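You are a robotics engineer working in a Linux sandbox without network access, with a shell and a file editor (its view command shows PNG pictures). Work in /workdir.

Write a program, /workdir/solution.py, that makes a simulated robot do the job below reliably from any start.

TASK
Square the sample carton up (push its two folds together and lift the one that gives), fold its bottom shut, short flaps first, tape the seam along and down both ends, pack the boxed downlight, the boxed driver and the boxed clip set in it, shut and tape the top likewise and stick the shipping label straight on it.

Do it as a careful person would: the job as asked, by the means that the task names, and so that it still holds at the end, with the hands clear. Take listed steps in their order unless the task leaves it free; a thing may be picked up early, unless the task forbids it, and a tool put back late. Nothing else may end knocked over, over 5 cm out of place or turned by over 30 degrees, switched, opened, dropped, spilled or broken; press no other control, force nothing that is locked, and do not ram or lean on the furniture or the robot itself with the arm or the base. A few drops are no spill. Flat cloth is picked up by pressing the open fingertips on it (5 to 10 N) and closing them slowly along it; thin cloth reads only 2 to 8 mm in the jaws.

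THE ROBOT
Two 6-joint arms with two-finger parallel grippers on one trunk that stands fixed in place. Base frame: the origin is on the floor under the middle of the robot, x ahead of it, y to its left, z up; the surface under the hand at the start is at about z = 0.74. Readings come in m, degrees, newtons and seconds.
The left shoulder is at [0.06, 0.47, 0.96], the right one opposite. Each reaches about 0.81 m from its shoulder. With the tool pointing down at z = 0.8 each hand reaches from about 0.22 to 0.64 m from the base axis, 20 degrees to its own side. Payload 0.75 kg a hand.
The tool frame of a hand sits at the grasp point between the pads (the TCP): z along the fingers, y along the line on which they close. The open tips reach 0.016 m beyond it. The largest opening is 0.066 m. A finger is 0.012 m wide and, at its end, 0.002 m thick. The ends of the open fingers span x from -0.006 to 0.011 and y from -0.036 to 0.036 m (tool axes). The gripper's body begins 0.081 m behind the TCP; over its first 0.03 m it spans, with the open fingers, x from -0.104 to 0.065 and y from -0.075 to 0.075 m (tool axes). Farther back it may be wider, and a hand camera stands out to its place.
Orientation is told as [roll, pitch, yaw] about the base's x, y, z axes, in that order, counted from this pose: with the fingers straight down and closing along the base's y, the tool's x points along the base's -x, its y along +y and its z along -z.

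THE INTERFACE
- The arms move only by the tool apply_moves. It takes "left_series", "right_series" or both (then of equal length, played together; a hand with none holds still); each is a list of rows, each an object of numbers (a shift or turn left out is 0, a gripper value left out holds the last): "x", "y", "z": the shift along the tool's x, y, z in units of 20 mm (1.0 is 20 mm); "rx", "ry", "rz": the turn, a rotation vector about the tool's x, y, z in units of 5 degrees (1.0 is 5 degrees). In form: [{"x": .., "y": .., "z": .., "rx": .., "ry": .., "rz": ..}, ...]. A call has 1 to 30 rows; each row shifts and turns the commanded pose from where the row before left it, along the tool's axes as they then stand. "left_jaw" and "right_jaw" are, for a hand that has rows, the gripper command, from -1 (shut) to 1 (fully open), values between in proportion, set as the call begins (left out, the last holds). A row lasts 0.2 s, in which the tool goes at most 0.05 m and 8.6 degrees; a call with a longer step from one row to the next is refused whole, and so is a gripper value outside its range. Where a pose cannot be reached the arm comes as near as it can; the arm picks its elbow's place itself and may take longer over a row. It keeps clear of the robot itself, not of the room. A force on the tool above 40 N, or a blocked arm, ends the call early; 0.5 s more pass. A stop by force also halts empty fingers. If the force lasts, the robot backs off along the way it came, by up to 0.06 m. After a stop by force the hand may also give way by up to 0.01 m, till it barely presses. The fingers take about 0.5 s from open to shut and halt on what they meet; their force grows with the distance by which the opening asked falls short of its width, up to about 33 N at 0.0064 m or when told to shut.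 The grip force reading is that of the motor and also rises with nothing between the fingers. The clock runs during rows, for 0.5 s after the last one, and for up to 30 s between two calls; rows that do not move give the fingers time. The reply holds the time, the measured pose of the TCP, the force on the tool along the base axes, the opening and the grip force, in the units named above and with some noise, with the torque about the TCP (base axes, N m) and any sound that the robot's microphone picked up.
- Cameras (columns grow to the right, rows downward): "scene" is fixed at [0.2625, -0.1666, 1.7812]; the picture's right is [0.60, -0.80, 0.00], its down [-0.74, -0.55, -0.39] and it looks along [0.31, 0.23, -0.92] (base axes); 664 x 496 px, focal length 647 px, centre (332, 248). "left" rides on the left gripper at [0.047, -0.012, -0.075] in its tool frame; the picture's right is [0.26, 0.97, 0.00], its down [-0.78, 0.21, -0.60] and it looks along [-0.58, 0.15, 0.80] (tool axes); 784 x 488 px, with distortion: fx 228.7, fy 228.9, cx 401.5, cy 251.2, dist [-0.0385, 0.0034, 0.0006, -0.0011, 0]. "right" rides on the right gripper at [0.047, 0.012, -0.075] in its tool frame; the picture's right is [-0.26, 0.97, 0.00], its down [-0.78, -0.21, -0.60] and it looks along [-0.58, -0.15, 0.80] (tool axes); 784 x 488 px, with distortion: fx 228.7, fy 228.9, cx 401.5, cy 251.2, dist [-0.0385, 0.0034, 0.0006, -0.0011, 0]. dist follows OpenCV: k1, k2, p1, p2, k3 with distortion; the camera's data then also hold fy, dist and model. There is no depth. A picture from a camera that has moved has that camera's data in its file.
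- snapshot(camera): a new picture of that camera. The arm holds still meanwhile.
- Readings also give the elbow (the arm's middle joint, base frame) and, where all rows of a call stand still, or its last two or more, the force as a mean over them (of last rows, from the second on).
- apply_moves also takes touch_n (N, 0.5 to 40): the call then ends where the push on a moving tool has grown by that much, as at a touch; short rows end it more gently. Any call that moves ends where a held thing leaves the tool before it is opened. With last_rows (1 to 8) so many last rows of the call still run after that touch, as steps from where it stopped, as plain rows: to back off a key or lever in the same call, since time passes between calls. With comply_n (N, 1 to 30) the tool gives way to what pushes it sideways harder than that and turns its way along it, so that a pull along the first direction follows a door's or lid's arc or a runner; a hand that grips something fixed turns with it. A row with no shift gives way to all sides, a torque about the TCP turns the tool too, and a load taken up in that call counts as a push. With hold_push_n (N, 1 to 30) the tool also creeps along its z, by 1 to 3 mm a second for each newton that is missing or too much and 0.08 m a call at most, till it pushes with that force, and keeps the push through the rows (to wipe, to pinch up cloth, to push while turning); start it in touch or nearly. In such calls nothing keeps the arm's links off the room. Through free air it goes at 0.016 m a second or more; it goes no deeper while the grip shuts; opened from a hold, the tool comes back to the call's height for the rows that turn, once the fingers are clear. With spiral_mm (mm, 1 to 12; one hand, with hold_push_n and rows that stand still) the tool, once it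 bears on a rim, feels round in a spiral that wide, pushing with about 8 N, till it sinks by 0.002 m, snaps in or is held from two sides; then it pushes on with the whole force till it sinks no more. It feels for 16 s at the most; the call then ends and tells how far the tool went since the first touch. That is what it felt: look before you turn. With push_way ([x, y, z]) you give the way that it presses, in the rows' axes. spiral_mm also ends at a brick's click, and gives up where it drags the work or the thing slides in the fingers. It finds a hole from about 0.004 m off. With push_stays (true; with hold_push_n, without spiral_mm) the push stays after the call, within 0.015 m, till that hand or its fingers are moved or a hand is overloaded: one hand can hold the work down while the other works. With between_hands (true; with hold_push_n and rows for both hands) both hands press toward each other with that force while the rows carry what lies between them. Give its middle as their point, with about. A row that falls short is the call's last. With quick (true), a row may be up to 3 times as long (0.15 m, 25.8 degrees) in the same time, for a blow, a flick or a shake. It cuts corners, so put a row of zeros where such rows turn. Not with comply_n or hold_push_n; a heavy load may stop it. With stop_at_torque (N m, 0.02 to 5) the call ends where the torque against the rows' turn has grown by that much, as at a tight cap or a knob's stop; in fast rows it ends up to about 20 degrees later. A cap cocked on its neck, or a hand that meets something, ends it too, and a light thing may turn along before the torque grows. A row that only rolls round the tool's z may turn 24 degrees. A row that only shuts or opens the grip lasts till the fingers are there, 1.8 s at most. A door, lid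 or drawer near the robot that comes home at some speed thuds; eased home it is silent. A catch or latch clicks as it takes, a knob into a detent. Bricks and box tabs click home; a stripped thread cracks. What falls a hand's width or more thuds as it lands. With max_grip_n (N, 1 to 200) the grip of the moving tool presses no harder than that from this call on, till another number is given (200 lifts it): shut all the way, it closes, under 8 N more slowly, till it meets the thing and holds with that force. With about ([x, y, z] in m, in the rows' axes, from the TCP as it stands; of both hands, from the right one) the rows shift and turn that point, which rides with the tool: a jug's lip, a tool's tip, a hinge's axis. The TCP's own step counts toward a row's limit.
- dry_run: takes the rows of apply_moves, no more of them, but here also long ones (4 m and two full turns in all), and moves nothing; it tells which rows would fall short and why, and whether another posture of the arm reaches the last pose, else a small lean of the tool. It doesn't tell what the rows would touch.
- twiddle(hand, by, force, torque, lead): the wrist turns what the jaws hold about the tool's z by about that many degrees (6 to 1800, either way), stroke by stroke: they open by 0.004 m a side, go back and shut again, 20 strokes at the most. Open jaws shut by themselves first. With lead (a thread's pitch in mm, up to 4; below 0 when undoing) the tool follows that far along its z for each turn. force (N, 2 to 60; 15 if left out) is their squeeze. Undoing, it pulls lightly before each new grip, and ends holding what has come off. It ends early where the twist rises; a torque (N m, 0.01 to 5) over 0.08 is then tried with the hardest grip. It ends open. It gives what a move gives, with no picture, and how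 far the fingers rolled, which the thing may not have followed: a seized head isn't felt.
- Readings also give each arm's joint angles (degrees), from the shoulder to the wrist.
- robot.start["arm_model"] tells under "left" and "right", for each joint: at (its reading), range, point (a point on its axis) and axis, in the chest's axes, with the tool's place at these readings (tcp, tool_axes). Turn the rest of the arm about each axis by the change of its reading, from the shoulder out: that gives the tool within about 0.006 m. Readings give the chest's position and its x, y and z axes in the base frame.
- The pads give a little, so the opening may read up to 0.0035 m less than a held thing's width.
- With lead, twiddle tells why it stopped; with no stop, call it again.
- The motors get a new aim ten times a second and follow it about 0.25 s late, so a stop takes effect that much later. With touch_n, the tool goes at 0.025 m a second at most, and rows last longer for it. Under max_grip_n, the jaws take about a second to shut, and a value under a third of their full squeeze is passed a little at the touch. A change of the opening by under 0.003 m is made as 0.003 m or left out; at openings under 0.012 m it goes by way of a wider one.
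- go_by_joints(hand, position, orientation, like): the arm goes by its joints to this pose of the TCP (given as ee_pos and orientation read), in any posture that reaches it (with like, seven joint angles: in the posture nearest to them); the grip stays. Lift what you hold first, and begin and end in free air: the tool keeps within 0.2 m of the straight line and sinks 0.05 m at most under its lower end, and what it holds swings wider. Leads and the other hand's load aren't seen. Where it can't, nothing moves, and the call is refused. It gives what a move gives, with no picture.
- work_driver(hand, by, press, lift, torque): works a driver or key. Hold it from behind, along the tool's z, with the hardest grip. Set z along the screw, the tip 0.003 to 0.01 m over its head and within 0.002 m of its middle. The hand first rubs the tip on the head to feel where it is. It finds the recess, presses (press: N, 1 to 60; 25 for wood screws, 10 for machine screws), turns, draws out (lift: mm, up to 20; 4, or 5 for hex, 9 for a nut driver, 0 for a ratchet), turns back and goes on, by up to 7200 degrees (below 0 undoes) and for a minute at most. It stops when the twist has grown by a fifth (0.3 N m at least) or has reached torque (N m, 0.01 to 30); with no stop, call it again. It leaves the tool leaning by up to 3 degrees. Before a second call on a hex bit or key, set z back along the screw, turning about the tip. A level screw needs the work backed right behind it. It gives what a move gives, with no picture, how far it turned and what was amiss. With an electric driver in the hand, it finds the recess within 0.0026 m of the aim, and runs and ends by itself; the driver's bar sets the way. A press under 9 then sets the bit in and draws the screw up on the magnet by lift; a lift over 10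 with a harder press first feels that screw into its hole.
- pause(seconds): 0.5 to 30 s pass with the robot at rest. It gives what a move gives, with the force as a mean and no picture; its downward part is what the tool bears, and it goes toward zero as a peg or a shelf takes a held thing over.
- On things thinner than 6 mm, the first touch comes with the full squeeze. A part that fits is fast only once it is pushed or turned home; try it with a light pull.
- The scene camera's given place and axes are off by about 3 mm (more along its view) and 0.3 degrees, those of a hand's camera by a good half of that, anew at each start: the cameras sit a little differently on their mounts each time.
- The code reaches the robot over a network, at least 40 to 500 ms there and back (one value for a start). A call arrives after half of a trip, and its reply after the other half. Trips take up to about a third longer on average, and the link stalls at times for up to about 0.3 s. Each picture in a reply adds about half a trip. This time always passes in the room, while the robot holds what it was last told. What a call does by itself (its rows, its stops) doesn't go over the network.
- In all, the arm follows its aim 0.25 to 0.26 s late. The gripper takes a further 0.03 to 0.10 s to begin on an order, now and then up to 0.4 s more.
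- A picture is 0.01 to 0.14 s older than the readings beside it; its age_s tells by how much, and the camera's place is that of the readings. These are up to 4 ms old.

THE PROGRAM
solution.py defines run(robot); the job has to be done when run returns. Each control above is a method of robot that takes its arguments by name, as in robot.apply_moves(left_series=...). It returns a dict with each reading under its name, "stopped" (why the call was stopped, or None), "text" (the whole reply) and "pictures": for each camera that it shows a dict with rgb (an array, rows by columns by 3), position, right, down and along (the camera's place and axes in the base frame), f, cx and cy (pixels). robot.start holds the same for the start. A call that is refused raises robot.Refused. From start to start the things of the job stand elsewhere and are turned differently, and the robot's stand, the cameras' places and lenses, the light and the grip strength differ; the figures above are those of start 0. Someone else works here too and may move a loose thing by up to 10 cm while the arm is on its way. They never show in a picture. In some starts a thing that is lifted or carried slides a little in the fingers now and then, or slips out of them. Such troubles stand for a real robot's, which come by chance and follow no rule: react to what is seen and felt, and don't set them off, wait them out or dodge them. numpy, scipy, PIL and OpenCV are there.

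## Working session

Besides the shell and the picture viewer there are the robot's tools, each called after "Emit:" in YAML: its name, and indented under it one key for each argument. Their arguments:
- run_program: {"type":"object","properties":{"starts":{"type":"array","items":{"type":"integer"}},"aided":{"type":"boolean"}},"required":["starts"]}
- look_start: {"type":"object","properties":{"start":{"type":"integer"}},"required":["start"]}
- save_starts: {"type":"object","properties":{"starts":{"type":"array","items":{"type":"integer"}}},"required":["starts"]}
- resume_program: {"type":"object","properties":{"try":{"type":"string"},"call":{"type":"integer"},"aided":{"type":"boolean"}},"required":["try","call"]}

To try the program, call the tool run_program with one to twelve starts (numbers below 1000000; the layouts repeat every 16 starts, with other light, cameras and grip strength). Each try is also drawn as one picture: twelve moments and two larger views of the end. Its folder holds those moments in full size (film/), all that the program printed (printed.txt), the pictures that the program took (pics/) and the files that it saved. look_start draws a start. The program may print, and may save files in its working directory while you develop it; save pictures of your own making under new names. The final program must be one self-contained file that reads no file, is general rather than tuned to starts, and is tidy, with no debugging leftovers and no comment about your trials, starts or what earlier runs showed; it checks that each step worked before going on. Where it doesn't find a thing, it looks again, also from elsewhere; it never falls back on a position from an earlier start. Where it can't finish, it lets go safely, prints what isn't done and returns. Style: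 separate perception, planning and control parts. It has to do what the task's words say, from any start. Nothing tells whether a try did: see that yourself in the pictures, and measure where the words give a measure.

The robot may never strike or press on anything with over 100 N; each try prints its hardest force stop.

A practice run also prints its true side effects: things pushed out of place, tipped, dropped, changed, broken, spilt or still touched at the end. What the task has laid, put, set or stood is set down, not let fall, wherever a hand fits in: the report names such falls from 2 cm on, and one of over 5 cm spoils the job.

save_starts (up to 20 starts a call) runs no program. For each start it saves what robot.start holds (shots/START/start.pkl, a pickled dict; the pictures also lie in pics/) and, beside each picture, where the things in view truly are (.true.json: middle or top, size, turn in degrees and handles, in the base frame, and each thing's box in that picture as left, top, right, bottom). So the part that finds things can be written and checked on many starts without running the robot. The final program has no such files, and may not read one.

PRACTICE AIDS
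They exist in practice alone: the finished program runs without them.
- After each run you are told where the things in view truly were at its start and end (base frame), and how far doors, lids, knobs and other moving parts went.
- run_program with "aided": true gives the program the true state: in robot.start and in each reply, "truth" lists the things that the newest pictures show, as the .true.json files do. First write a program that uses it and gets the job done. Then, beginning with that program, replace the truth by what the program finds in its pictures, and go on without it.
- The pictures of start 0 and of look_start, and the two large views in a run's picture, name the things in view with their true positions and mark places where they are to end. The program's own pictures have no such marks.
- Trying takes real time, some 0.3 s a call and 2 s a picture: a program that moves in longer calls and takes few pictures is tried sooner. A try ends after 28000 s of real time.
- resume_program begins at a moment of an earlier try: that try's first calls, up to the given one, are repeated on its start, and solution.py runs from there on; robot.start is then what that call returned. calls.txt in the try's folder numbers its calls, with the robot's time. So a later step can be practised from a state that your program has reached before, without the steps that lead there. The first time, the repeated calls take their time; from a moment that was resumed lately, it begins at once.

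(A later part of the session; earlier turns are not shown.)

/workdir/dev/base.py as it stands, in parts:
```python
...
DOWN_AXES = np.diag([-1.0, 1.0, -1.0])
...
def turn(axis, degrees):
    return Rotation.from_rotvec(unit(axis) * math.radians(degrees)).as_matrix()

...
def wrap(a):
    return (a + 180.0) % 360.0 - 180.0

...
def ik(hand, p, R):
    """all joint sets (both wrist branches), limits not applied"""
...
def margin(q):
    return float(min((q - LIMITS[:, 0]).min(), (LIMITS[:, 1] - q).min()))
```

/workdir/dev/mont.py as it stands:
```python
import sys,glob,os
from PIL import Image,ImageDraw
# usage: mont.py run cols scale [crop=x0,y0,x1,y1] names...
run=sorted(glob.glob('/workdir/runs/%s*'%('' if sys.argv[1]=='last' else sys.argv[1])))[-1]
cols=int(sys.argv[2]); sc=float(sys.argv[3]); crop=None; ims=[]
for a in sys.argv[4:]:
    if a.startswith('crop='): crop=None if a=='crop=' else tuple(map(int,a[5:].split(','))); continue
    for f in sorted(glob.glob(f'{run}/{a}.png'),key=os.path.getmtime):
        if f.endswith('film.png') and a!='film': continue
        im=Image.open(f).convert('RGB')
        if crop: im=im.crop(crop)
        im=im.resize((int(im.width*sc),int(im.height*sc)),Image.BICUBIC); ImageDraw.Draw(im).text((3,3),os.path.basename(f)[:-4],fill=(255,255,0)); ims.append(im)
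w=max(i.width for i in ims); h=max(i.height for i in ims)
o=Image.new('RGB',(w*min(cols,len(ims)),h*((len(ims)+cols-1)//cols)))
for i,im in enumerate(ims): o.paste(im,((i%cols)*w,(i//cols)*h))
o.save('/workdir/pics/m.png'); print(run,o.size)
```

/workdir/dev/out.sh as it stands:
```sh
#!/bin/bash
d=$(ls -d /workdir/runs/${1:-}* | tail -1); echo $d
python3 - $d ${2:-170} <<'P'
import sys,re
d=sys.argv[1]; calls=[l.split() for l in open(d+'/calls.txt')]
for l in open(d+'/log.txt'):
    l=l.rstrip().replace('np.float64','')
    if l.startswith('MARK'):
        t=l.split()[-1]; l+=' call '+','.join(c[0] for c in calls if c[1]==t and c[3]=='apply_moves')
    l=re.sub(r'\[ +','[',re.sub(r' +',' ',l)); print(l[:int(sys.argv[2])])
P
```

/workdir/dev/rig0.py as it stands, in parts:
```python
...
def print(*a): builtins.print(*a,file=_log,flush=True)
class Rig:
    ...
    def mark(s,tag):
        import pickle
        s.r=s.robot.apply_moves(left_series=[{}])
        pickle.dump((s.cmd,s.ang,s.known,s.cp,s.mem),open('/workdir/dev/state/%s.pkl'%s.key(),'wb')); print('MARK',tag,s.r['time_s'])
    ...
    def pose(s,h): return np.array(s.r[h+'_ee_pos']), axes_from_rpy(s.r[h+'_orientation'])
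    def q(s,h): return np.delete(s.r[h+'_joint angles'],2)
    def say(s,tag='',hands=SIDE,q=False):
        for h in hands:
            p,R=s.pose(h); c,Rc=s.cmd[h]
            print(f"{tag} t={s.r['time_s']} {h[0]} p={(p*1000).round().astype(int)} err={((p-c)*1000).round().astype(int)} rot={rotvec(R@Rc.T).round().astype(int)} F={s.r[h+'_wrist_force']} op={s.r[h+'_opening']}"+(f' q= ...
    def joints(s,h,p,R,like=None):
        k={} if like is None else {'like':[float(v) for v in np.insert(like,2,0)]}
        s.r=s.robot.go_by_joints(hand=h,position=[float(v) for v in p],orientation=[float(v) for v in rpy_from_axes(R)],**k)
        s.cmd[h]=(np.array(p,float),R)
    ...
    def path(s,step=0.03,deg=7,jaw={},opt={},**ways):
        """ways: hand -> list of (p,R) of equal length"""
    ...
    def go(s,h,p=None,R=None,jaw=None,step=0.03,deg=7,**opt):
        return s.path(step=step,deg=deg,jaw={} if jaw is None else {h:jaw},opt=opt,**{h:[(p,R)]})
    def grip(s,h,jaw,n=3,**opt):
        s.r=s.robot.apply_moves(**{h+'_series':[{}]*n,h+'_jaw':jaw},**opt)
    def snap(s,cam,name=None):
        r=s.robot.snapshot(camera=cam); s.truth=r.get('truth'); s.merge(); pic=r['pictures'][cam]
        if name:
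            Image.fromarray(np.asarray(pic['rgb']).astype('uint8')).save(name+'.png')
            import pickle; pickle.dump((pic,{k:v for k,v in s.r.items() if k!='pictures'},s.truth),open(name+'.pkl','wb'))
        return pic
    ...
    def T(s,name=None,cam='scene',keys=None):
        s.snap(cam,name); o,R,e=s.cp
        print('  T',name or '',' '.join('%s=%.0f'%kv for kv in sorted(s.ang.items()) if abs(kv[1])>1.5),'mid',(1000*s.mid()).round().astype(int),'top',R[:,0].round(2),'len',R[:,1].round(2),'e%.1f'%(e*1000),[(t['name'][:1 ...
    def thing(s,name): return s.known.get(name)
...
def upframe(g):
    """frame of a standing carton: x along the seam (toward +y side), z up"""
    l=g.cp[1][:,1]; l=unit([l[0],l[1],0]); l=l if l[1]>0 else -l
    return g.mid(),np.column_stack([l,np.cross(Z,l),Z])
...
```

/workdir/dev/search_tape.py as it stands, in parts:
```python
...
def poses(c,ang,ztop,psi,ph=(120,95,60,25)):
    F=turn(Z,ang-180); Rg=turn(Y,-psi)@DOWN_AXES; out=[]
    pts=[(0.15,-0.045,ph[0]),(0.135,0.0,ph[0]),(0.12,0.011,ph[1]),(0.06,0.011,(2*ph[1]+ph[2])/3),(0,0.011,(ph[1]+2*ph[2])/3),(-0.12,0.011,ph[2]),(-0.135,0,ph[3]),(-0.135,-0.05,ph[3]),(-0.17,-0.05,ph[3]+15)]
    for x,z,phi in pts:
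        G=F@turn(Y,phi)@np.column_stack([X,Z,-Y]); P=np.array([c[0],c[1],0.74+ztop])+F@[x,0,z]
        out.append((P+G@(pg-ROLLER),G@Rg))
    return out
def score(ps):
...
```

View /workdir/pics/m.png

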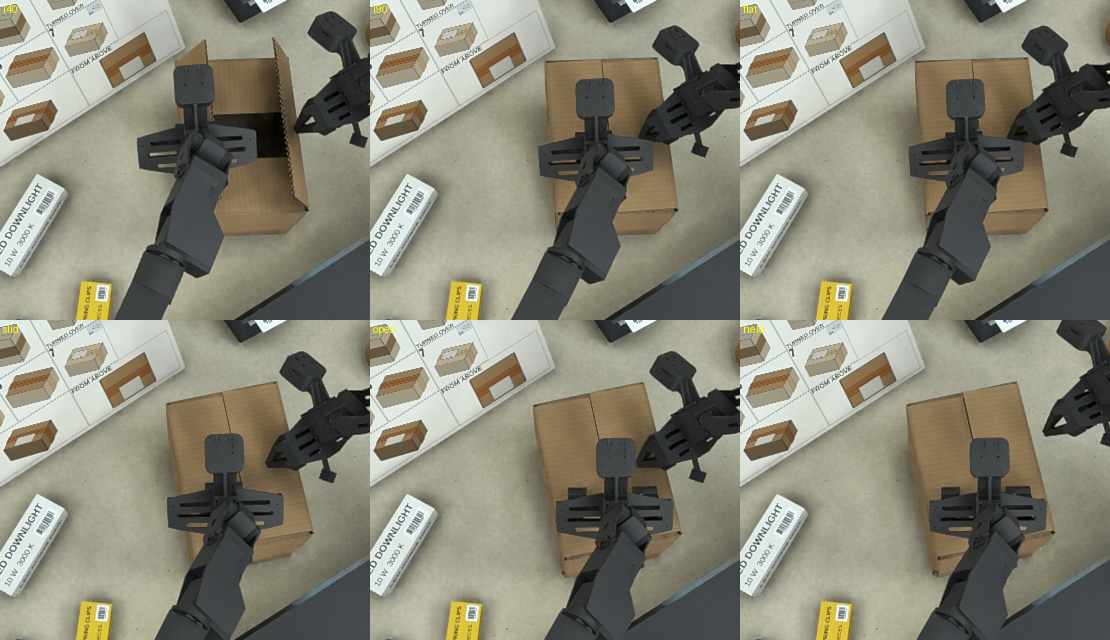

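```bash
cd /workdir; cp solution.py dev/exp/045.py
cat runs/014_start11/solution.py; dev/out.sh 014 230; dev/out.sh 015 200 | tail -12
cat > dev/st3.py <<'E'
import sys; sys.path.insert(0,'/workdir/dev')
from search_tape import *
for ph in ((120,95,60,25),(95,80,60,45),(90,60,35,35),(90,90,75,60)):
  for psi in (0,25):
    ps=[(p,R@turn(Z,180)) for p,R in poses((0.391,-0.016),159.5,0.191,psi,ph)]
    r=score(ps); print(ph,psi,None if r is None else ('m%.0f s%.0f r%.2f b%d'%r[:4]))
    if r and psi==0: print(np.array(r[4]).round())
E
python3 dev/st3.py
```

```text
import sys; sys.path.insert(0,'/workdir/dev')
from rig0 import *
ROLLER=np.array([0.1425,-0.0515,0])
def run(robot):
    g=Rig(robot); D=DOWN_AXES
    o,ex,ey=g.carton0()
    t=g.thing('red tape gun')
    c=np.array(t['centre']); F=turn(Z,t['yaw'])
    Rg=turn(Y,-30)@D; pg=np.array([-0.047,-0.017,-0.010])
    def rel(tag):
        g.snap('right',tag+'r'); t=g.thing('red tape gun'); p,R=g.pose('right')
        G=R@Rg.T; 
        if t: print(tag,'centre off',((np.array(t['centre'])-(p-G@pg))@G*1000).round(),'handle off',((np.array(t['handles'][0])-(p+G@(np.array([-0.094,-0.017,0])-pg)))@G*1000).round(),t['yaw'],t['tilt'],[x['name'] for x in g.truth if 'tape' in x['name']])
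        g.say(tag,['right'],q=True)
    g.go('right',c+F@pg+Z*0.12,F@Rg)
    g.go('right',c+F@pg,F@Rg,step=0.015); rel('a')
    g.grip('right',-1,5); rel('b')
    g.go('right',c+F@pg+Z*0.15,step=0.015); rel('c')
    def gun(P,phi):
        G=turn(Y,phi)@np.column_stack([X,Z,-Y]); return P+G@(pg-ROLLER),G@Rg
    g.path(jaw={'left':-1},left=[(o+ey*0.06+Z*0.1,turn(X,-25)@D),(o+ey*0.06+Z*0.04,None)]); g.touch('left',-Z); g.go('left',g.cmd['left'][0]-Z*0.003); g.say('l',['left'])
    P=np.array([0.47,-0.13,0.85])
    g.go('right',*gun(P,60)); rel('d'); g.snap('scene','d')
    P[2]=0.79; g.go('right',*gun(P,60)); rel('e')
/workdir/runs/014_start11
a centre off [1. -5. -3.] handle off [2. -5. -3.] -16.0 0 ['red tape gun']
a t=5.4 r p=[378 -426 762] err=[0 5 3] rot=[1 0 0] F=[-3.1, 0.0, 5.5] op=0.0661 q=[17 19 146 -125 18 156]
b centre off [-0. 5. -3.] handle off [1. 1. -2.] -15.0 0 ['red tape gun']
b t=7.7 r p=[378 -432 761] err=[0 -1 2] rot=[1 0 -1] F=[-4.7, -4.4, 4.9] op=0.0218 q=[16 19 146 -126 19 157]
c centre off [11. 8. -1.] handle off [12. 4. 4.] -14.0 5 ['red tape gun']
c t=10.8 r p=[369 -432 897] err=[-9 0 -12] rot=[0 2 0] F=[0.6, -0.3, -7.7] op=0.0218 q=[17 -11 141 -32 30 58]
l t=16.7 l p=[394 67 765] err=[3 0 3] rot=[0 0 0] F=[-1.4, 2.3, 3.0] op=0.0
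d centre off [17. 0. 0.] handle off [19. -3. 3.] 1.0 90 ['red tape gun']
d t=20.3 r p=[400 -124 1009] err=[-5 -4 -22] rot=[-1 3 0] F=[-3.2, -2.1, -4.2] op=0.0218 q=[31 5 116 83 38 44]
e centre off [18. -4. 1.] handle off [19. -5. 4.] 2.0 90 ['red tape gun']
e t=21.8 r p=[405 -122 963] err=[0 -2 -9] rot=[0 1 -1] F=[0.6, -0.4, 0.6] op=0.0218 q=[31 11 119 98 38 25]
a centre off [1. -1. 2.] handle off [2. -4. 5.] 2.0 90 [] roller [458. -133. 777.]
a t=30.0 r p=[390 -121 975] err=[2 -1 -12] rot=[0 1 0] F=[4.8, 2.7, -6.7] op=0.0218
b centre off [1. -1. 1.] handle off [2. -5. 5.] 3.0 90 [] roller [464. -130. 764.]
b t=32.9 r p=[390 -120 960] err=[2 0 0] rot=[0 -1 0] F=[1.6, 1.1, -0.5] op=0.0218
c0 centre off [1. -2. 1.] handle off [2. -5. 5.] 3.0 90 [] roller [428. -129. 764.]
c0 t=35.5 r p=[353 -120 960] err=[5 0 3] rot=[0 -1 0] F=[5.1, 2.0, 0.7] op=0.0218
c1 centre off [1. -3. 1.] handle off [2. -6. 5.] 3.0 90 [] roller [388. -128. 765.]
c1 t=37.5 r p=[313 -119 961] err=[5 1 3] rot=[0 -1 0] F=[3.3, 2.1, 0.3] op=0.0218
c2 centre off [1. -4. 1.] handle off [3. -7. 5.] 3.0 90 [] roller [348. -128. 765.]
c2 t=39.5 r p=[273 -119 961] err=[5 1 3] rot=[0 -1 0] F=[3.9, 2.6, 0.0] op=0.0218
d centre off [2. -2. 2.] handle off [3. -6. 6.] 1.0 89 [] roller [314. -134. 785.]
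d t=41.9 r p=[242 -121 982] err=[4 -1 -6] rot=[-1 0 0] F=[3.8, 4.1, -4.5] op=0.0218
(120, 95, 60, 25) 0 m22 s27 r0.56 b1
[[ 19.  48.  58. -77. -52.  99.]
 [ 20.  42.  60. -80. -51. 104.]
 [ 27.  26.  79. -75. -45.  74.]
 [ 37.  14.  95. -62. -38.  50.]
 [ 50.   7. 106. -42. -30.  20.]
 [ 75.   4. 112.  12. -27. -41.]
 [ 92.  17. 112.  33. -44. -90.]
 [ 92.  23. 114.  29. -51. -84.]
 [ 92.  18. 113.  32. -46. -73.]]
(120, 95, 60, 25) 25 None
(95, 80, 60, 45) 0 m37 s27 r0.51 b1
[[ 24.  33.  77. -71. -49.  67.]
 [ 26.  29.  77. -75. -46.  74.]
 [ 32.  19.  88. -69. -41.  53.]
 [ 41.  11. 100. -56. -35.  34.]
 [ 52.   6. 108. -37. -29.  10.]
 [ 75.   4. 112.  12. -27. -41.]
 [ 84.   9. 113.  27. -35. -68.]
 [ 84.  15. 116.  22. -43. -62.]
 [ 83.  12. 115.  22. -39. -47.]]
(95, 80, 60, 45) 25 m37 s14 r0.56 b0
(90, 60, 35, 35) 0 m39 s31 r0.50 b1
[[ 26.  31.  81. -69. -48.  60.]
 [ 27.  26.  80. -73. -45.  67.]
 [ 39.  14.  99. -57. -37.  21.]
 [ 50.   8. 109. -37. -33.  -6.]
 [ 63.   7. 114. -12. -31. -37.]
 [ 86.  11. 113.  29. -37. -79.]
 [ 88.  13. 112.  31. -39. -80.]
 [ 88.  19. 115.  26. -47. -74.]
 [ 88.  15. 114.  28. -42. -61.]]
(90, 60, 35, 35) 25 m40 s7 r0.55 b0
(90, 90, 75, 60) 0 m39 s24 r0.50 b1
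[[ 26.  31.  81. -69. -48.  60.]
 [ 27.  26.  80. -73. -45.  67.]
 [ 28.  24.  82. -73. -43.  67.]
 [ 36.  15.  95. -63. -38.  52.]
 [ 46.   8. 104. -49. -32.  34.]
 [ 67.   3. 111.  -6. -24.  -9.]
 [ 77.   5. 113.  17. -29. -45.]
 [ 77.  11. 117.  13. -38. -40.]
 [ 75.   9. 116.  10. -36. -23.]]
(90, 90, 75, 60) 25 m40 s15 r0.55 b0
```

```bash
cd /workdir; cat > solution.py <<'E'
import sys; sys.path.insert(0,'/workdir/dev')
from rig0 import *
ROLLER=np.array([0.1425,-0.0515,0]); NOSE=np.array([0.147,-0.058,-0.029])
@safe
def run(robot):
    g=Rig(robot); D=DOWN_AXES; tip=np.array([0,0,0.015])
    g.T('a'); m,F=upframe(g)
    t=g.thing('red tape gun'); print(t)
    c=np.array([0.428,-0.428,0.769]); G0=turn(Z,-16)
    Rg=D@turn(Z,180); pg=np.array([-0.050,-0.017,-0.008])
    def rel(tag):
        g.T(tag); t=g.thing('red tape gun'); p,R=g.pose('right'); G=R@Rg.T
        print('    centre off',((np.array(t['centre'])-(p-G@pg))@G*1000).round(),'handle off',((np.array(t['handles'][0])-(p+G@(np.array([-0.094,-0.017,0])-pg)))@G*1000).round(),t.get('yaw'),t.get('tilt'),'roller',(1000*(p+G@(ROLLER-pg)-m)@F).round(),[x for x in g.truth if 'tape' in x['name'] and 'gun' not in x['name']])
        g.say(tag,['right'],q=True)
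    g.joints('right',c+G0@pg+Z*0.13,G0@Rg,like=[7,0,130,0,45,-157]); g.grip('right',1,1)
    g.go('right',c+G0@pg,step=0.015); rel('at')
    g.grip('right',-1,5); rel('grip')
    n=c+G0@NOSE
    def up(s):
        G=G0@turn(Y,45*s)@turn(X,70*s); return n+G@(pg-NOSE)+Z*0.008*min(1,s*4),G@Rg
    g.path(deg=5,right=[up(s) for s in np.linspace(0.1,1,10)]); rel('rolled')
    def gun(x,z,phi,y=0):
        G=F@turn(Z,180)@turn(Y,phi)@np.column_stack([X,Z,-Y]); return m+F@[x,y,0.054+z]+G@(pg-ROLLER),G@Rg
    g.go('right',g.cmd['right'][0]+Z*0.06)
    p,R=gun(-0.20,-0.02,100); g.go('right',p,R); rel('near'); q=g.q('right')
    g.joints('right',p,R,like=q+np.array([0,0,0,-180,-2*q[4],180])); rel('flipped'); g.mark('gun ready')
E
```

```text
(no output)
```

Emit:
resume_program:
  try: "045_start11"
  call: 120
  aided: true

```text
start 11: the program ran to its end; ended at 278 s after 7 calls; force stops 0; side effects: order back bottom is still touched; order front bottom is still touched; order gun is still touched; picture: runs/046_start11/film.png
truly, at the start (base frame, m): sample carton middle [0.378, 0.009, 0.742], turned -102.0 degrees; boxed downlight middle [0.495, 0.324, 0.761], turned -60.0 degrees; sample carton inside top [0.334, 0.018, 0.828], turned -102.0 degrees; boxed driver middle [0.305, 0.422, 0.756], turned 6.0 degrees; boxed clip set middle [0.321, 0.292, 0.755], turned -37.0 degrees; shipping label middle [0.66, -0.255, 0.815], turned -91.0 degrees; sample carton back wall middle [0.343, -0.158, 0.752], turned to 178.0 degrees (shut 90.0, open 0.0); sample carton back bottom flap middle [0.251, -0.138, 0.752], turned to 0.0 degrees (shut 90.0, open 0.0); sample carton left wall middle [0.385, 0.043, 0.749], turned to 2.0 degrees (shut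 90.0, open 0.0); sample carton back top flap middle [0.434, -0.177, 0.752], turned to 0.0 degrees (shut 90.0, open 0.0); sample carton front bottom flap middle [0.286, 0.028, 0.742], turned to 0.0 degrees (shut 90.0, open 0.0); sample carton left bottom flap middle [0.297, 0.062, 0.749], turned to 0.0 degrees (shut 90.0, open 0.0); sample carton front top flap middle [0.469, -0.011, 0.742], turned to 0.0 degrees (shut 90.0, open 0.0); sample carton left top flap middle [0.473, 0.024, 0.749], turned to 0.0 degrees (shut 90.0, open 0.0); leaflet middle [0.727, 0.136, 0.873], turned -86.0 degrees; red tape gun middle [0.428, -0.428, 0.769], turned -16.0 degrees
truly, at the end (base frame, m): sample carton middle [0.364, -0.1, 0.876], turned -21.0 degrees; boxed downlight middle [0.495, 0.324, 0.761], turned -60.0 degrees; boxed driver middle [0.305, 0.422, 0.756], turned 6.0 degrees; boxed clip set middle [0.321, 0.292, 0.755], turned -37.0 degrees; shipping label middle [0.66, -0.255, 0.815], turned -91.0 degrees; sample carton left bottom flap middle [0.318, 0.012, 0.919], turned to 95.6 degrees (shut 90.0, open 0.0); sample carton back bottom flap middle [0.403, 0.025, 0.927], turned to 90.4 degrees (shut 90.0, open 0.0); sample carton front bottom flap middle [0.379, -0.059, 0.929], turned to 87.5 degrees (shut 90.0, open 0.0); red tape gun middle [0.428, -0.427, 0.769], turned -17.0 degrees; sample carton left wall middle [0.277, 0.026, 0.876], turned to 92.1 degrees (shut 90.0, open 0.0); sample carton back wall middle [0.419, 0.065, 0.876], turned to 87.9 degrees (shut 90.0, open 0.0); sample carton right bottom flap middle [0.464, -0.046, 0.921], turned to 93.0 degrees (shut 90.0, open 0.0); sample carton left top flap middle [0.277, 0.026, 0.786], turned to -0.0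 degrees (shut 90.0, open 0.0); sample carton right wall middle [0.505, -0.06, 0.876], turned to 92.1 degrees (shut 90.0, open 0.0); sample carton back top flap middle [0.419, 0.066, 0.783], turned to -1.5 degrees (shut 90.0, open 0.0); sample carton front top flap middle [0.365, -0.097, 0.783], turned to 3.7 degrees (shut 90.0, open 0.0)
truly, parts that move: sample carton back wall turns from 90 (shut) to 0 (open) degrees: 178 at the start, 87.8 to 178 on the way, 87.9 at the end; sample carton back bottom flap turns from 90 (shut) to 0 (open) degrees: 0 at the start, -1.1 to 90.4 on the way, 90.4 at the end; sample carton left wall turns from 90 (shut) to 0 (open) degrees: 2 at the start, 2 to 92.2 on the way, 92.1 at the end; sample carton back top flap turns from 90 (shut) to 0 (open) degrees: 0 at the start, -1.5 to 2.2 on the way, -1.5 at the end; sample carton front bottom flap turns from 90 (shut) to 0 (open) degrees: 0 at the start, -0.8 to 90.4 on the way, 87.5 at the end; sample carton left bottom flap turns from 90 (shut) to 0 (open) degrees: 0 at the start, 0 to 99.2 on the way, 95.6 at the end; sample carton front top flap turns from 90 (shut) to 0 (open) degrees: 0 at the start, -1.6 to 3.7 on the way, 3.7 at the end; sample carton left top flap turns from 90 (shut) to 0 (open) degrees: 0 at the start, 0 to 0 on the way, -0 at the end
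```

```bash
cd /workdir; dev/out.sh 046 220; python3 dev/mont.py last 3 0.7 grip rolled near flipped
```

```text
/workdir/runs/046_start11
 T a bb=90 fb=88 ft=3 lb=96 rb=93 th=92 mid [391 -17 876] top [-0. 0. -1.] len [-0.94 0.35 0. ] e0.5
{'name': 'red tape gun', 'centre': [0.428, -0.428, 0.769], 'size': [0.307, 0.125, 0.058], 'yaw': -16.0, 'tilt': 0, 'foot_top_z': [0.74, 0.798], 'handles': [[0.334, -0.419, 0.769]]}
 T at bb=90 fb=88 ft=3 lb=96 rb=93 th=92 mid [391 -17 876] top [-0. 0. -1.] len [-0.94 0.35 0. ] e0.5
 centre off [1. -1. 0.] handle off [2. -1. 0.] -16.0 0 roller [-324. 412. -108.] []
at t=275.8 r p=[374 -429 761] err=[-1 1 0] rot=[0 0 0] F=[1.2, 1.1, 3.0] op=0.0661 q=[7 21 128 0 31 -157]
 T grip bb=90 fb=88 ft=3 lb=96 rb=93 th=92 mid [391 -17 876] top [0. 0. -1.] len [-0.94 0.35 0. ] e0.5
 centre off [2. 1. 2.] handle off [3. 1. 1.] -17.0 0 roller [-323. 413. -110.] []
grip t=278.1 r p=[373 -430 760] err=[-2 1 -1] rot=[0 1 0] F=[-0.1, 1.3, 1.6] op=0.0221 q=[7 21 128 0 31 -157]
LIMIT right 2 20 [0.379 -0.436 0.796] [-1. 18. 125. 18. 43. -178.]
EXIT
/workdir/runs/046_start11 (464, 347)
```

```bash
cd /workdir
python3 - <<'E'
s=open('solution.py').read()
s=s.replace("""    g.joints('right',c+G0@pg+Z*0.13,G0@Rg,like=[7,0,130,0,45,-157]); g.grip('right',1,1)
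    g.go('right',c+G0@pg,step=0.015); rel('at')""","""    g.joints('right',c+G0@pg+Z*0.13,G0@turn(X,14)@Rg,like=[7,0,130,-165,-45,15]); g.grip('right',1,1)
    g.go('right',c+G0@pg,G0@turn(X,7)@Rg,step=0.015); rel('at')""")
s=s.replace("turn(X,70*s)","turn(X,7+63*s)")
s=s.replace("""rel('near'); q=g.q('right')
    g.joints('right',p,R,like=q+np.array([0,0,0,-180,-2*q[4],180])); rel('flipped'); g.mark('gun ready')""","rel('near'); g.mark('gun ready')")
open('solution.py','w').write(s)
E
```

```text
(no output)
```

Emit:
resume_program:
  try: "045_start11"
  call: 120
  aided: true

```text
start 11: the program ran to its end; ended at 284 s after 9 calls; force stops 0; side effects: order back bottom is still touched; order front bottom is still touched; order gun is still touched; picture: runs/047_start11/film.png
truly, at the start (base frame, m): sample carton middle [0.378, 0.009, 0.742], turned -102.0 degrees; boxed downlight middle [0.495, 0.324, 0.761], turned -60.0 degrees; sample carton inside top [0.334, 0.018, 0.828], turned -102.0 degrees; boxed driver middle [0.305, 0.422, 0.756], turned 6.0 degrees; boxed clip set middle [0.321, 0.292, 0.755], turned -37.0 degrees; shipping label middle [0.66, -0.255, 0.815], turned -91.0 degrees; sample carton back wall middle [0.343, -0.158, 0.752], turned to 178.0 degrees (shut 90.0, open 0.0); sample carton back bottom flap middle [0.251, -0.138, 0.752], turned to 0.0 degrees (shut 90.0, open 0.0); sample carton left wall middle [0.385, 0.043, 0.749], turned to 2.0 degrees (shut 90.0, open 0.0); sample carton back top flap middle [0.434, -0.177, 0.752], turned to 0.0 degrees (shut 90.0, open 0.0); sample carton front bottom flap middle [0.286, 0.028, 0.742], turned to 0.0 degrees (shut 90.0, open 0.0); sample carton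 left bottom flap middle [0.297, 0.062, 0.749], turned to 0.0 degrees (shut 90.0, open 0.0); sample carton front top flap middle [0.469, -0.011, 0.742], turned to 0.0 degrees (shut 90.0, open 0.0); sample carton left top flap middle [0.473, 0.024, 0.749], turned to 0.0 degrees (shut 90.0, open 0.0); leaflet middle [0.727, 0.136, 0.873], turned -86.0 degrees; red tape gun middle [0.428, -0.428, 0.769], turned -16.0 degrees
truly, at the end (base frame, m): sample carton middle [0.364, -0.1, 0.876], turned -21.0 degrees; boxed downlight middle [0.495, 0.324, 0.761], turned -60.0 degrees; sample carton inside top [0.394, -0.019, 0.921], turned -21.0 degrees; boxed driver middle [0.305, 0.422, 0.756], turned 6.0 degrees; boxed clip set middle [0.321, 0.292, 0.755], turned -37.0 degrees; shipping label middle [0.66, -0.255, 0.815], turned -91.0 degrees; sample carton left bottom flap middle [0.318, 0.012, 0.919], turned to 95.6 degrees (shut 90.0, open 0.0); sample carton back bottom flap middle [0.403, 0.025, 0.927], turned to 90.4 degrees (shut 90.0, open 0.0); sample carton front bottom flap middle [0.379, -0.059, 0.929], turned to 87.4 degrees (shut 90.0, open 0.0); red tape gun middle [0.494, -0.508, 0.888], turned -13.0 degrees; sample carton left wall middle [0.277, 0.025, 0.876], turned to 92.1 degrees (shut 90.0, open 0.0); sample carton back wall middle [0.419, 0.065, 0.876], turned to 87.9 degrees (shut 90.0, open 0.0); sample carton right bottom flap middle [0.464, -0.047, 0.921], turned to 93.0 degrees (shut 90.0, open 0.0); sample carton left top flap middle [0.277, 0.026, 0.786], turned to -0.0 degrees (shut 90.0, open 0.0); sample carton right wall middle [0.505, -0.06, 0.876], turned to 92.1 degrees (shut 90.0, open 0.0); sample carton back top flap middle [0.419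, 0.066, 0.783], turned to -1.6 degrees (shut 90.0, open 0.0)
truly, parts that move: sample carton back wall turns from 90 (shut) to 0 (open) degrees: 178 at the start, 87.9 to 178 on the way, 87.9 at the end; sample carton back bottom flap turns from 90 (shut) to 0 (open) degrees: 0 at the start, 0 to 90.4 on the way, 90.4 at the end; sample carton left wall turns from 90 (shut) to 0 (open) degrees: 2 at the start, 2 to 92.1 on the way, 92.1 at the end; sample carton back top flap turns from 90 (shut) to 0 (open) degrees: 0 at the start, -1.6 to 0 on the way, -1.6 at the end; sample carton front bottom flap turns from 90 (shut) to 0 (open) degrees: 0 at the start, 0 to 87.6 on the way, 87.4 at the end; sample carton left bottom flap turns from 90 (shut) to 0 (open) degrees: 0 at the start, 0 to 95.6 on the way, 95.6 at the end; sample carton front top flap turns from 90 (shut) to 0 (open) degrees: 0 at the start, 0 to 3.3 on the way, 3.3 at the end; sample carton left top flap turns from 90 (shut) to 0 (open) degrees: 0 at the start, 0 to 0 on the way, -0 at the end
```

```bash
cd /workdir; dev/out.sh 047 220 | grep -v "^ T"; python3 dev/mont.py last 3 0.7 grip rolled near
```

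```text
/workdir/runs/047_start11
{'name': 'red tape gun', 'centre': [0.428, -0.428, 0.769], 'size': [0.307, 0.125, 0.058], 'yaw': -16.0, 'tilt': 0, 'foot_top_z': [0.74, 0.798], 'handles': [[0.334, -0.419, 0.769]]}
 centre off [1. 3. -1.] handle off [2. 3. 1.] -16.0 0 roller [-324. 416. -114.] []
at t=276.6 r p=[374 -432 760] err=[-1 -2 -1] rot=[0 0 0] F=[-0.3, -0.4, 1.1] op=0.0661 q=[3 21 130 -165 -28 6]
 centre off [1. 0. -0.] handle off [3. -2. 1.] -15.0 0 roller [-323. 415. -114.] []
grip t=278.9 r p=[374 -431 760] err=[-2 -1 -1] rot=[0 0 0] F=[-1.0, -0.1, 2.1] op=0.0218 q=[3 21 130 -166 -28 7]
 centre off [3. -1. -5.] handle off [4. -4. -0.] -13.0 72 roller [-336. 440. -119.] []
rolled t=283.8 r p=[446 -497 915] err=[-3 3 -5] rot=[0 0 1] F=[-3.7, 1.9, 2.5] op=0.0218 q=[-30 36 97 -121 -100 -3]
LIMIT right 2 3 [0.449 -0.5 0.98 ] [-30. 28. 95. -118. -105. 6.]
EXIT
/workdir/runs/047_start11 (928, 347)
```

```bash
cd /workdir; cat > dev/kin.py <<'E'
from base import *
def dense(poses,step=0.02,deg=5):
    out=[poses[0]]
    for (p,R),(p2,R2) in zip(poses,poses[1:]):
        w=Rotation.from_matrix(R2@R.T).as_rotvec(); k=max(1,math.ceil(np.linalg.norm(p2-p)/step),math.ceil(np.degrees(np.linalg.norm(w))/deg))
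        out+=[(p+(p2-p)*j/k,Rotation.from_rotvec(w*j/k).as_matrix()@R) for j in range(1,k+1)]
    return out
def trace(h,poses,q):
    qs=[]
    for p,R in dense(poses):
        s=ik(h,p,R)
        if not s: return None
        q2=min(s,key=lambda v:np.abs(wrap(v-q)).sum()); q=q+wrap(q2-q) if qs else q2; qs.append(q)
    return np.array(qs)
def summary(h,poses,q):
    qs=trace(h,poses,np.array(q,float))
    if qs is None: return 'OUT OF REACH'
    return 'margin %.0f sing %.0f jump %.0f lo %s hi %s'%(min(margin(q) for q in qs),np.abs(qs[:,4]).min(),np.abs(np.diff(qs,axis=0)).max(),qs.min(0).round().astype(int),qs.max(0).round().astype(int))
E
cat > dev/t1.py <<'E'
import sys; sys.path.insert(0,'/workdir/dev')
from kin import *
import json,glob
ROLLER=np.array([0.1425,-0.0515,0]); NOSE=np.array([0.147,-0.058,-0.029]); D=DOWN_AXES
Rg=D@turn(Z,180); pg=np.array([-0.050,-0.017,-0.008])
guns=set()
for f in glob.glob('/workdir/shots/*/pics/*.true.json'):
    for t in json.load(open(f))['things']:
        if 'tape gun' in t['name']: guns.add((*t['centre'],t['yaw']))
m=np.array([0.391,-0.017,0.876]); F=turn(Z,159.5)
def gun(x,z,phi,y=0):
    G=F@turn(Z,180)@turn(Y,phi)@np.column_stack([X,Z,-Y]); return m+F@[x,y,0.054+z]+G@(pg-ROLLER),G@Rg
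for gx in sorted(guns):
    c=np.array(gx[:3]); G0=turn(Z,gx[3]); n=c+G0@NOSE
    def up(s):
        G=turn(Z,-20*s)@G0@turn(Y,35*s)@turn(X,7+58*s); return n+G@(pg-NOSE)+Z*0.008*min(1,s*4),G@Rg
    ps=[(c+G0@pg+Z*0.13,G0@turn(X,14)@Rg)]+[up(s) for s in np.linspace(0,1,6)]
    ps+=[(ps[-1][0]+np.array([-0.02,0.04,0.05]),ps[-1][1]),gun(-0.22,-0.02,95)]
    print(gx,summary('right',ps,[0,0,130,-165,-45,15]))
E
python3 dev/t1.py
```

```text
(0.371, -0.417, 0.769, 6.0) margin 10 sing 27 jump 7 lo [ -24   -6   54 -165  -88  -26] hi [ 19  44 139 -81 -27  86]
(0.399, -0.457, 0.769, 5.0) margin 8 sing 31 jump 7 lo [ -27    0   54 -167  -92  -27] hi [ 19  44 133 -82 -31  86]
(0.399, -0.307, 0.769, 5.0) margin 9 sing 30 jump 7 lo [  -6    1   54 -166  -77  -14] hi [ 21  44 129 -82 -30  86]
(0.428, -0.428, 0.769, -16.0) margin 9 sing 29 jump 7 lo [ -26    0   54 -166  -76  -15] hi [ 19  44 130 -82 -29  86]
(0.443, -0.366, 0.769, 8.0) margin 7 sing 35 jump 7 lo [ -13    7   54 -168  -86  -17] hi [ 19  44 122 -82 -35  86]
(0.456, -0.438, 0.769, 6.0) margin 7 sing 37 jump 6 lo [ -22    9   54 -168  -92  -22] hi [ 19  44 120 -83 -37  86]
(0.482, -0.422, 0.769, 10.0) margin 6 sing 41 jump 6 lo [ -18   13   54 -169  -95  -22] hi [ 19  44 113 -83 -41  86]
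(0.489, -0.484, 0.769, -8.0) margin 6 sing 39 jump 6 lo [ -28   12   54 -169  -88  -15] hi [ 19  44 114 -83 -39  86]
(0.499, -0.357, 0.769, 5.0) margin 6 sing 41 jump 7 lo [ -11   15   54 -169  -85  -10] hi [ 19  44 109 -83 -41  86]
```

```bash
cd /workdir; cat > solution.py <<'E'
import sys; sys.path.insert(0,'/workdir/dev')
from rig0 import *
ROLLER=np.array([0.1425,-0.0515,0]); NOSE=np.array([0.147,-0.058,-0.029])
@safe
def run(robot):
    g=Rig(robot); D=DOWN_AXES; tip=np.array([0,0,0.015])
    g.T('a'); m,F=upframe(g)
    c=np.array([0.428,-0.428,0.769]); G0=turn(Z,-16)
    Rg=D@turn(Z,180); pg=np.array([-0.050,-0.017,-0.008])
    def rel(tag):
        g.T(tag); t=g.thing('red tape gun'); p,R=g.pose('right'); G=R@Rg.T
        print('    centre off',((np.array(t['centre'])-(p-G@pg))@G*1000).round(),'handle off',((np.array(t['handles'][0])-(p+G@(np.array([-0.094,-0.017,0])-pg)))@G*1000).round(),t.get('yaw'),t.get('tilt'),'roller',(1000*(p+G@(ROLLER-pg)-m)@F).round(),g.r['right_wrist_force'],g.r['right_ft_torque'],[x for x in g.truth if 'tape' in x['name'] and 'gun' not in x['name']])
    g.joints('right',c+G0@pg+Z*0.13,G0@turn(X,14)@Rg,like=[7,0,130,-165,-45,15]); g.grip('right',1,1)
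    g.go('right',c+G0@pg,G0@turn(X,7)@Rg,step=0.015)
    g.grip('right',-1,5)
    n=c+G0@NOSE
    def up(s):
        G=turn(Z,-20*s)@G0@turn(Y,35*s)@turn(X,7+58*s); return n+G@(pg-NOSE)+Z*0.008*min(1,s*4),G@Rg
    g.path(deg=5,right=[up(s) for s in np.linspace(0.1,1,10)]); rel('rolled')
    def gun(x,z,phi,y=0):
        G=F@turn(Z,180)@turn(Y,phi)@np.column_stack([X,Z,-Y]); return m+F@[x,y,0.054+z]+G@(pg-ROLLER),G@Rg
    g.path(right=[(g.cmd['right'][0]+np.array([-0.02,0.04,0.05]),None),gun(-0.22,-0.04,105),gun(-0.16,-0.045,105)]); rel('near'); g.mark('gun ready')
    for x in (-0.142,-0.136,-0.130,-0.124): g.go('right',*gun(x,-0.045,105),step=0.004); rel('x%d'%(-x*1000))
    for z in (-0.025,-0.005): g.go('right',*gun(-0.126,z,105),step=0.004); rel('z%d'%(-z*1000))
    g.path(step=0.004,right=[gun(-0.122,0.006,100),gun(-0.112,0.008,95)]); rel('edge')
    g.path(step=0.006,right=[gun(-0.06,0.008,90)]); rel('top'); g.mark('top')
E
```

```text
(no output)
```

Emit:
resume_program:
  try: "045_start11"
  call: 120
  aided: true

```text
start 11: the program ran to its end; ended at 307 s after 27 calls; force stops 0; side effects: order back bottom is still touched; order front bottom is still touched; order gun is still touched; picture: runs/048_start11/film.png
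truly, at the start (base frame, m): sample carton middle [0.378, 0.009, 0.742], turned -102.0 degrees; boxed downlight middle [0.495, 0.324, 0.761], turned -60.0 degrees; sample carton inside top [0.334, 0.018, 0.828], turned -102.0 degrees; boxed driver middle [0.305, 0.422, 0.756], turned 6.0 degrees; boxed clip set middle [0.321, 0.292, 0.755], turned -37.0 degrees; shipping label middle [0.66, -0.255, 0.815], turned -91.0 degrees; sample carton back wall middle [0.343, -0.158, 0.752], turned to 178.0 degrees (shut 90.0, open 0.0); sample carton back bottom flap middle [0.251, -0.138, 0.752], turned to 0.0 degrees (shut 90.0, open 0.0); sample carton left wall middle [0.385, 0.043, 0.749], turned to 2.0 degrees (shut 90.0, open 0.0); sample carton back top flap middle [0.434, -0.177, 0.752], turned to 0.0 degrees (shut 90.0, open 0.0); sample carton front bottom flap middle [0.286, 0.028, 0.742], turned to 0.0 degrees (shut 90.0, open 0.0); sample carton left bottom flap middle [0.297, 0.062, 0.749], turned to 0.0 degrees (shut 90.0, open 0.0); sample carton front top flap middle [0.469, -0.011, 0.742], turned to 0.0 degrees (shut 90.0, open 0.0); sample carton left top flap middle [0.473, 0.024, 0.749], turned to 0.0 degrees (shut 90.0, open 0.0); leaflet middle [0.727, 0.136, 0.873], turned -86.0 degrees; red tape gun middle [0.428, -0.428, 0.769], turned -16.0 degrees
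truly, at the end (base frame, m): sample carton middle [0.363, -0.1, 0.876], turned -21.0 degrees; boxed downlight middle [0.495, 0.324, 0.761], turned -60.0 degrees; sample carton inside top [0.394, -0.019, 0.921], turned -21.0 degrees; boxed driver middle [0.305, 0.422, 0.756], turned 6.0 degrees; boxed clip set middle [0.321, 0.292, 0.755], turned -37.0 degrees; shipping label middle [0.66, -0.255, 0.815], turned -91.0 degrees; sample carton left bottom flap middle [0.317, 0.011, 0.919], turned to 95.6 degrees (shut 90.0, open 0.0); sample carton back bottom flap middle [0.403, 0.024, 0.927], turned to 90.4 degrees (shut 90.0, open 0.0); sample carton front bottom flap middle [0.378, -0.06, 0.929], turned to 87.3 degrees (shut 90.0, open 0.0); red tape gun middle [0.526, -0.069, 1.031], turned -7.0 degrees; sample carton left wall middle [0.277, 0.025, 0.876], turned to 92.1 degrees (shut 90.0, open 0.0); sample carton back wall middle [0.418, 0.064, 0.876], turned to 87.9 degrees (shut 90.0, open 0.0); sample carton right bottom flap middle [0.464, -0.047, 0.921], turned to 92.9 degrees (shut 90.0, open 0.0); sample carton left top flap middle [0.277, 0.025, 0.786], turned to -0.0 degrees (shut 90.0, open 0.0); sample carton right wall middle [0.505, -0.06, 0.876], turned to 92.1 degrees (shut 90.0, open 0.0); sample carton back top flap middle [0.419, 0.066, 0.783], turned to -1.9 degrees (shut 90.0, open 0.0)
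truly, parts that move: sample carton back wall turns from 90 (shut) to 0 (open) degrees: 178 at the start, 87.9 to 178 on the way, 87.9 at the end; sample carton back bottom flap turns from 90 (shut) to 0 (open) degrees: 0 at the start, 0 to 90.4 on the way, 90.4 at the end; sample carton left wall turns from 90 (shut) to 0 (open) degrees: 2 at the start, 2 to 92.1 on the way, 92.1 at the end; sample carton back top flap turns from 90 (shut) to 0 (open) degrees: 0 at the start, -1.9 to 0 on the way, -1.9 at the end; sample carton front bottom flap turns from 90 (shut) to 0 (open) degrees: 0 at the start, 0 to 87.6 on the way, 87.3 at the end; sample carton left bottom flap turns from 90 (shut) to 0 (open) degrees: 0 at the start, 0 to 95.6 on the way, 95.6 at the end; sample carton front top flap turns from 90 (shut) to 0 (open) degrees: 0 at the start, 0 to 3.3 on the way, 3.3 at the end; sample carton left top flap turns from 90 (shut) to 0 (open) degrees: 0 at the start, 0 to 0 on the way, -0 at the end
```

```bash
cd /workdir; dev/out.sh 048 220; python3 dev/mont.py last 3 1 crop=230,40,600,360 near x130 z25 z5 edge top
```

```text
/workdir/runs/048_start11
 T a bb=90 fb=88 ft=3 lb=96 rb=93 th=92 mid [391 -17 876] top [0. 0. -1.] len [-0.94 0.35 -0. ] e0.5
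 T rolled bb=90 bt=-2 fb=87 ft=3 lb=96 rb=93 th=92 mid [391 -18 876] top [0. 0. -1.] len [-0.94 0.35 -0. ] e0.5
 centre off [3. -0. -3.] handle off [4. -3. 3.] -34.0 65 roller [-326. 444. -118.] [1.8, -0.8, -1.1] [-0.05, 0.24, -0.04] []
 T near bb=90 bt=-2 fb=87 ft=3 lb=96 rb=93 th=92 mid [391 -18 876] top [0. 0. -1.] len [-0.94 0.35 -0. ] e0.4
 centre off [22. -11. -1.] handle off [23. -13. 1.] 174.0 88 roller [-155. 7. -30.] [9.2, 3.6, -6.6] [0.0, -0.02, 0.03] []
MARK gun ready 289.2 call 130
 T x142 bb=90 bt=-2 fb=87 ft=3 lb=96 rb=93 th=92 mid [391 -18 876] top [0. 0. -1.] len [-0.94 0.35 -0. ] e0.4
 centre off [21. -10. -1.] handle off [22. -13. 1.] 172.0 89 roller [-147. 12. -28.] [10.6, 2.5, -6.9] [-0.09, -0.27, 0.12] []
 T x136 bb=90 bt=-2 fb=87 ft=3 lb=96 rb=93 th=92 mid [391 -18 876] top [0. 0. -1.] len [-0.94 0.35 -0. ] e0.4
 centre off [21. -10. -2.] handle off [22. -14. 2.] 171.0 89 roller [-145. 13. -27.] [11.8, 1.7, -6.2] [-0.13, -0.39, 0.14] []
 T x130 bb=90 bt=-2 fb=87 ft=3 lb=96 rb=93 th=92 mid [391 -18 876] top [0. 0. -1.] len [-0.94 0.35 -0. ] e0.4
 centre off [20. -9. -2.] handle off [22. -14. 2.] 169.0 89 roller [-143. 15. -28.] [11.2, 1.6, -6.1] [-0.16, -0.45, 0.12] []
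 T x124 bb=90 bt=-2 fb=87 ft=3 lb=96 rb=93 th=92 mid [391 -18 876] top [0. 0. -1.] len [-0.94 0.35 -0. ] e0.4
 centre off [21. -7. -3.] handle off [23. -15. 2.] 168.0 90 roller [-137. 15. -27.] [11.2, 1.6, -5.5] [-0.18, -0.47, 0.12] []
 T z25 bb=90 bt=-2 fb=87 ft=3 lb=96 rb=93 th=92 mid [391 -18 876] top [0. 0. -1.] len [-0.94 0.35 -0. ] e0.5
 centre off [21. -6. -5.] handle off [23. -16. 3.] 162.0 90 roller [-134. 15. -15.] [2.9, -0.9, -7.7] [-0.02, -0.45, 0.08] []
 T z5 bb=90 bt=-2 fb=87 ft=3 lb=96 rb=93 th=92 mid [391 -18 876] top [0. 0. -1.] len [-0.94 0.35 -0. ] e0.5
 centre off [22. -6. -5.] handle off [25. -16. 3.] 155.0 92 roller [-133. 14. 5.] [2.1, -0.8, -7.9] [-0.05, -0.44, 0.02] []
 T edge bb=90 bt=-2 fb=87 ft=3 lb=96 rb=93 th=92 mid [391 -18 876] top [0. 0. -1.] len [-0.94 0.35 -0. ] e0.5
 centre off [20. -7. -7.] handle off [22. -18. 4.] 60.0 93 roller [-127. 13. 26.] [11.0, 2.8, -5.1] [-0.2, -0.46, 0.07] []
 T top bb=90 bt=-2 fb=87 ft=3 lb=96 rb=93 th=92 mid [391 -18 876] top [0. 0. -1.] len [-0.94 0.35 0. ] e0.5
 centre off [14. 4. -9.] handle off [24. -21. 5.] -7.0 94 roller [-88. 16. 27.] [11.8, 2.7, -5.2] [-0.22, -0.67, 0.01] []
MARK top 306.7 call 147
/workdir/runs/048_start11 (1110, 640)
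```

View /workdir/pics/m.png

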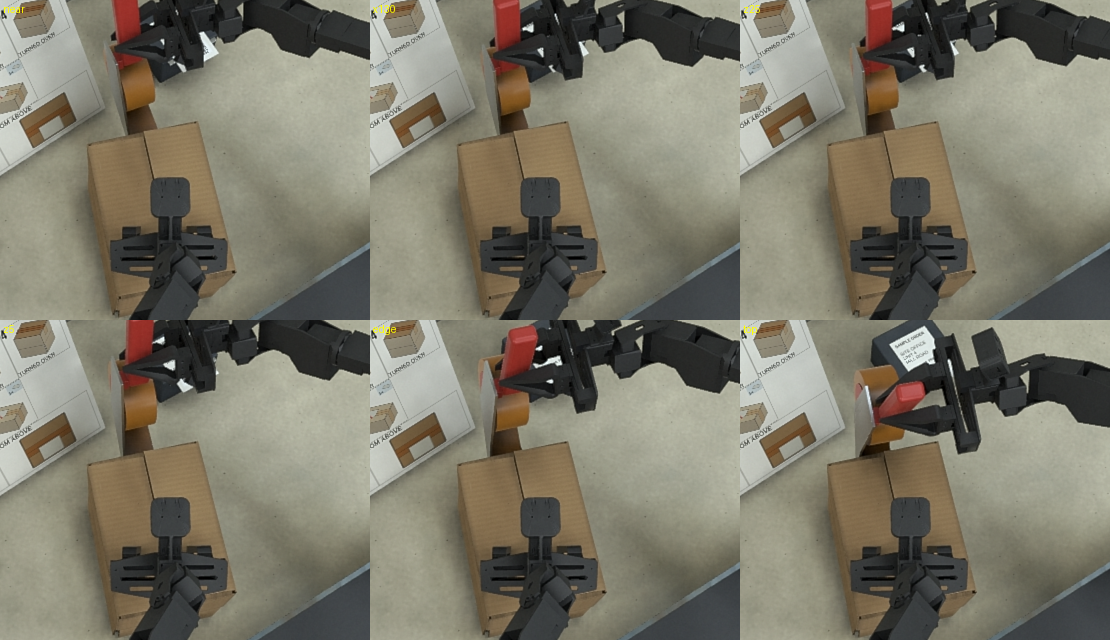

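```bash
cd /workdir; cp solution.py dev/exp/048.py
cat > solution.py <<'E'
import sys; sys.path.insert(0,'/workdir/dev')
from rig0 import *
ROLLER=np.array([0.1425,-0.0515,0]); NOSE=np.array([0.147,-0.058,-0.029])
@safe
def run(robot):
    g=Rig(robot); D=DOWN_AXES; tip=np.array([0,0,0.015])
    g.T('a'); m,F=upframe(g)
    c=np.array([0.428,-0.428,0.769]); G0=turn(Z,-16)
    Rg=D@turn(Z,180); pg=np.array([-0.050,-0.017,-0.008])
    def rel(tag,cam=False):
        if cam: g.snap('right',tag+'R')
        g.T(tag); t=g.thing('red tape gun'); p,R=g.pose('right'); G=R@Rg.T
        print('    centre off',((np.array(t['centre'])-(p-G@pg))@G*1000).round(),'handle off',((np.array(t['handles'][0])-(p+G@(np.array([-0.094,-0.017,0])-pg)))@G*1000).round(),t.get('yaw'),t.get('tilt'),'roller',(1000*(p+G@(ROLLER-pg)-m)@F).round(),g.r['right_wrist_force'],g.r['right_ft_torque'],g.r['right_opening'],[x for x in g.truth if 'tape' in x['name'] and 'gun' not in x['name']])
    g.joints('right',c+G0@pg+Z*0.13,G0@turn(X,14)@Rg,like=[7,0,130,-165,-45,15]); g.grip('right',1,1)
    g.go('right',c+G0@pg,G0@turn(X,7)@Rg,step=0.015)
    g.grip('right',-1,5); rel('grip',1)
    n=c+G0@NOSE
    def up(s):
        G=turn(Z,-20*s)@G0@turn(Y,35*s)@turn(X,7+58*s); return n+G@(pg-NOSE)+Z*0.008*min(1,s*4),G@Rg
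    g.path(deg=5,right=[up(s) for s in np.linspace(0.1,1,10)]); rel('rolled',1)
    def gun(x,z,phi,y=0):
        G=F@turn(Z,180)@turn(Y,phi)@np.column_stack([X,Z,-Y]); return m+F@[x,y,0.054+z]+G@(pg-ROLLER),G@Rg
    g.path(right=[(g.cmd['right'][0]+np.array([-0.02,0.04,0.05]),None)]); rel('lift',1)
    g.path(right=[gun(-0.22,0.06,85),gun(-0.10,0.07,82)]); rel('above',1); g.mark('above')
    for z in (0.045,0.035,0.025,0.018): g.go('right',*gun(-0.10,z,82),step=0.004); rel('z%d'%(z*1000))
    g.mark('down')
    for x in (-0.08,-0.06): g.go('right',*gun(x,0.018,82),step=0.004); rel('x%d'%(-x*1000))
    g.go('right',*gun(-0.06,0.08,82),step=0.008); rel('up')
    g.go('right',*gun(-0.20,0.08,82),step=0.008); rel('away')
E
```

```text
(no output)
```

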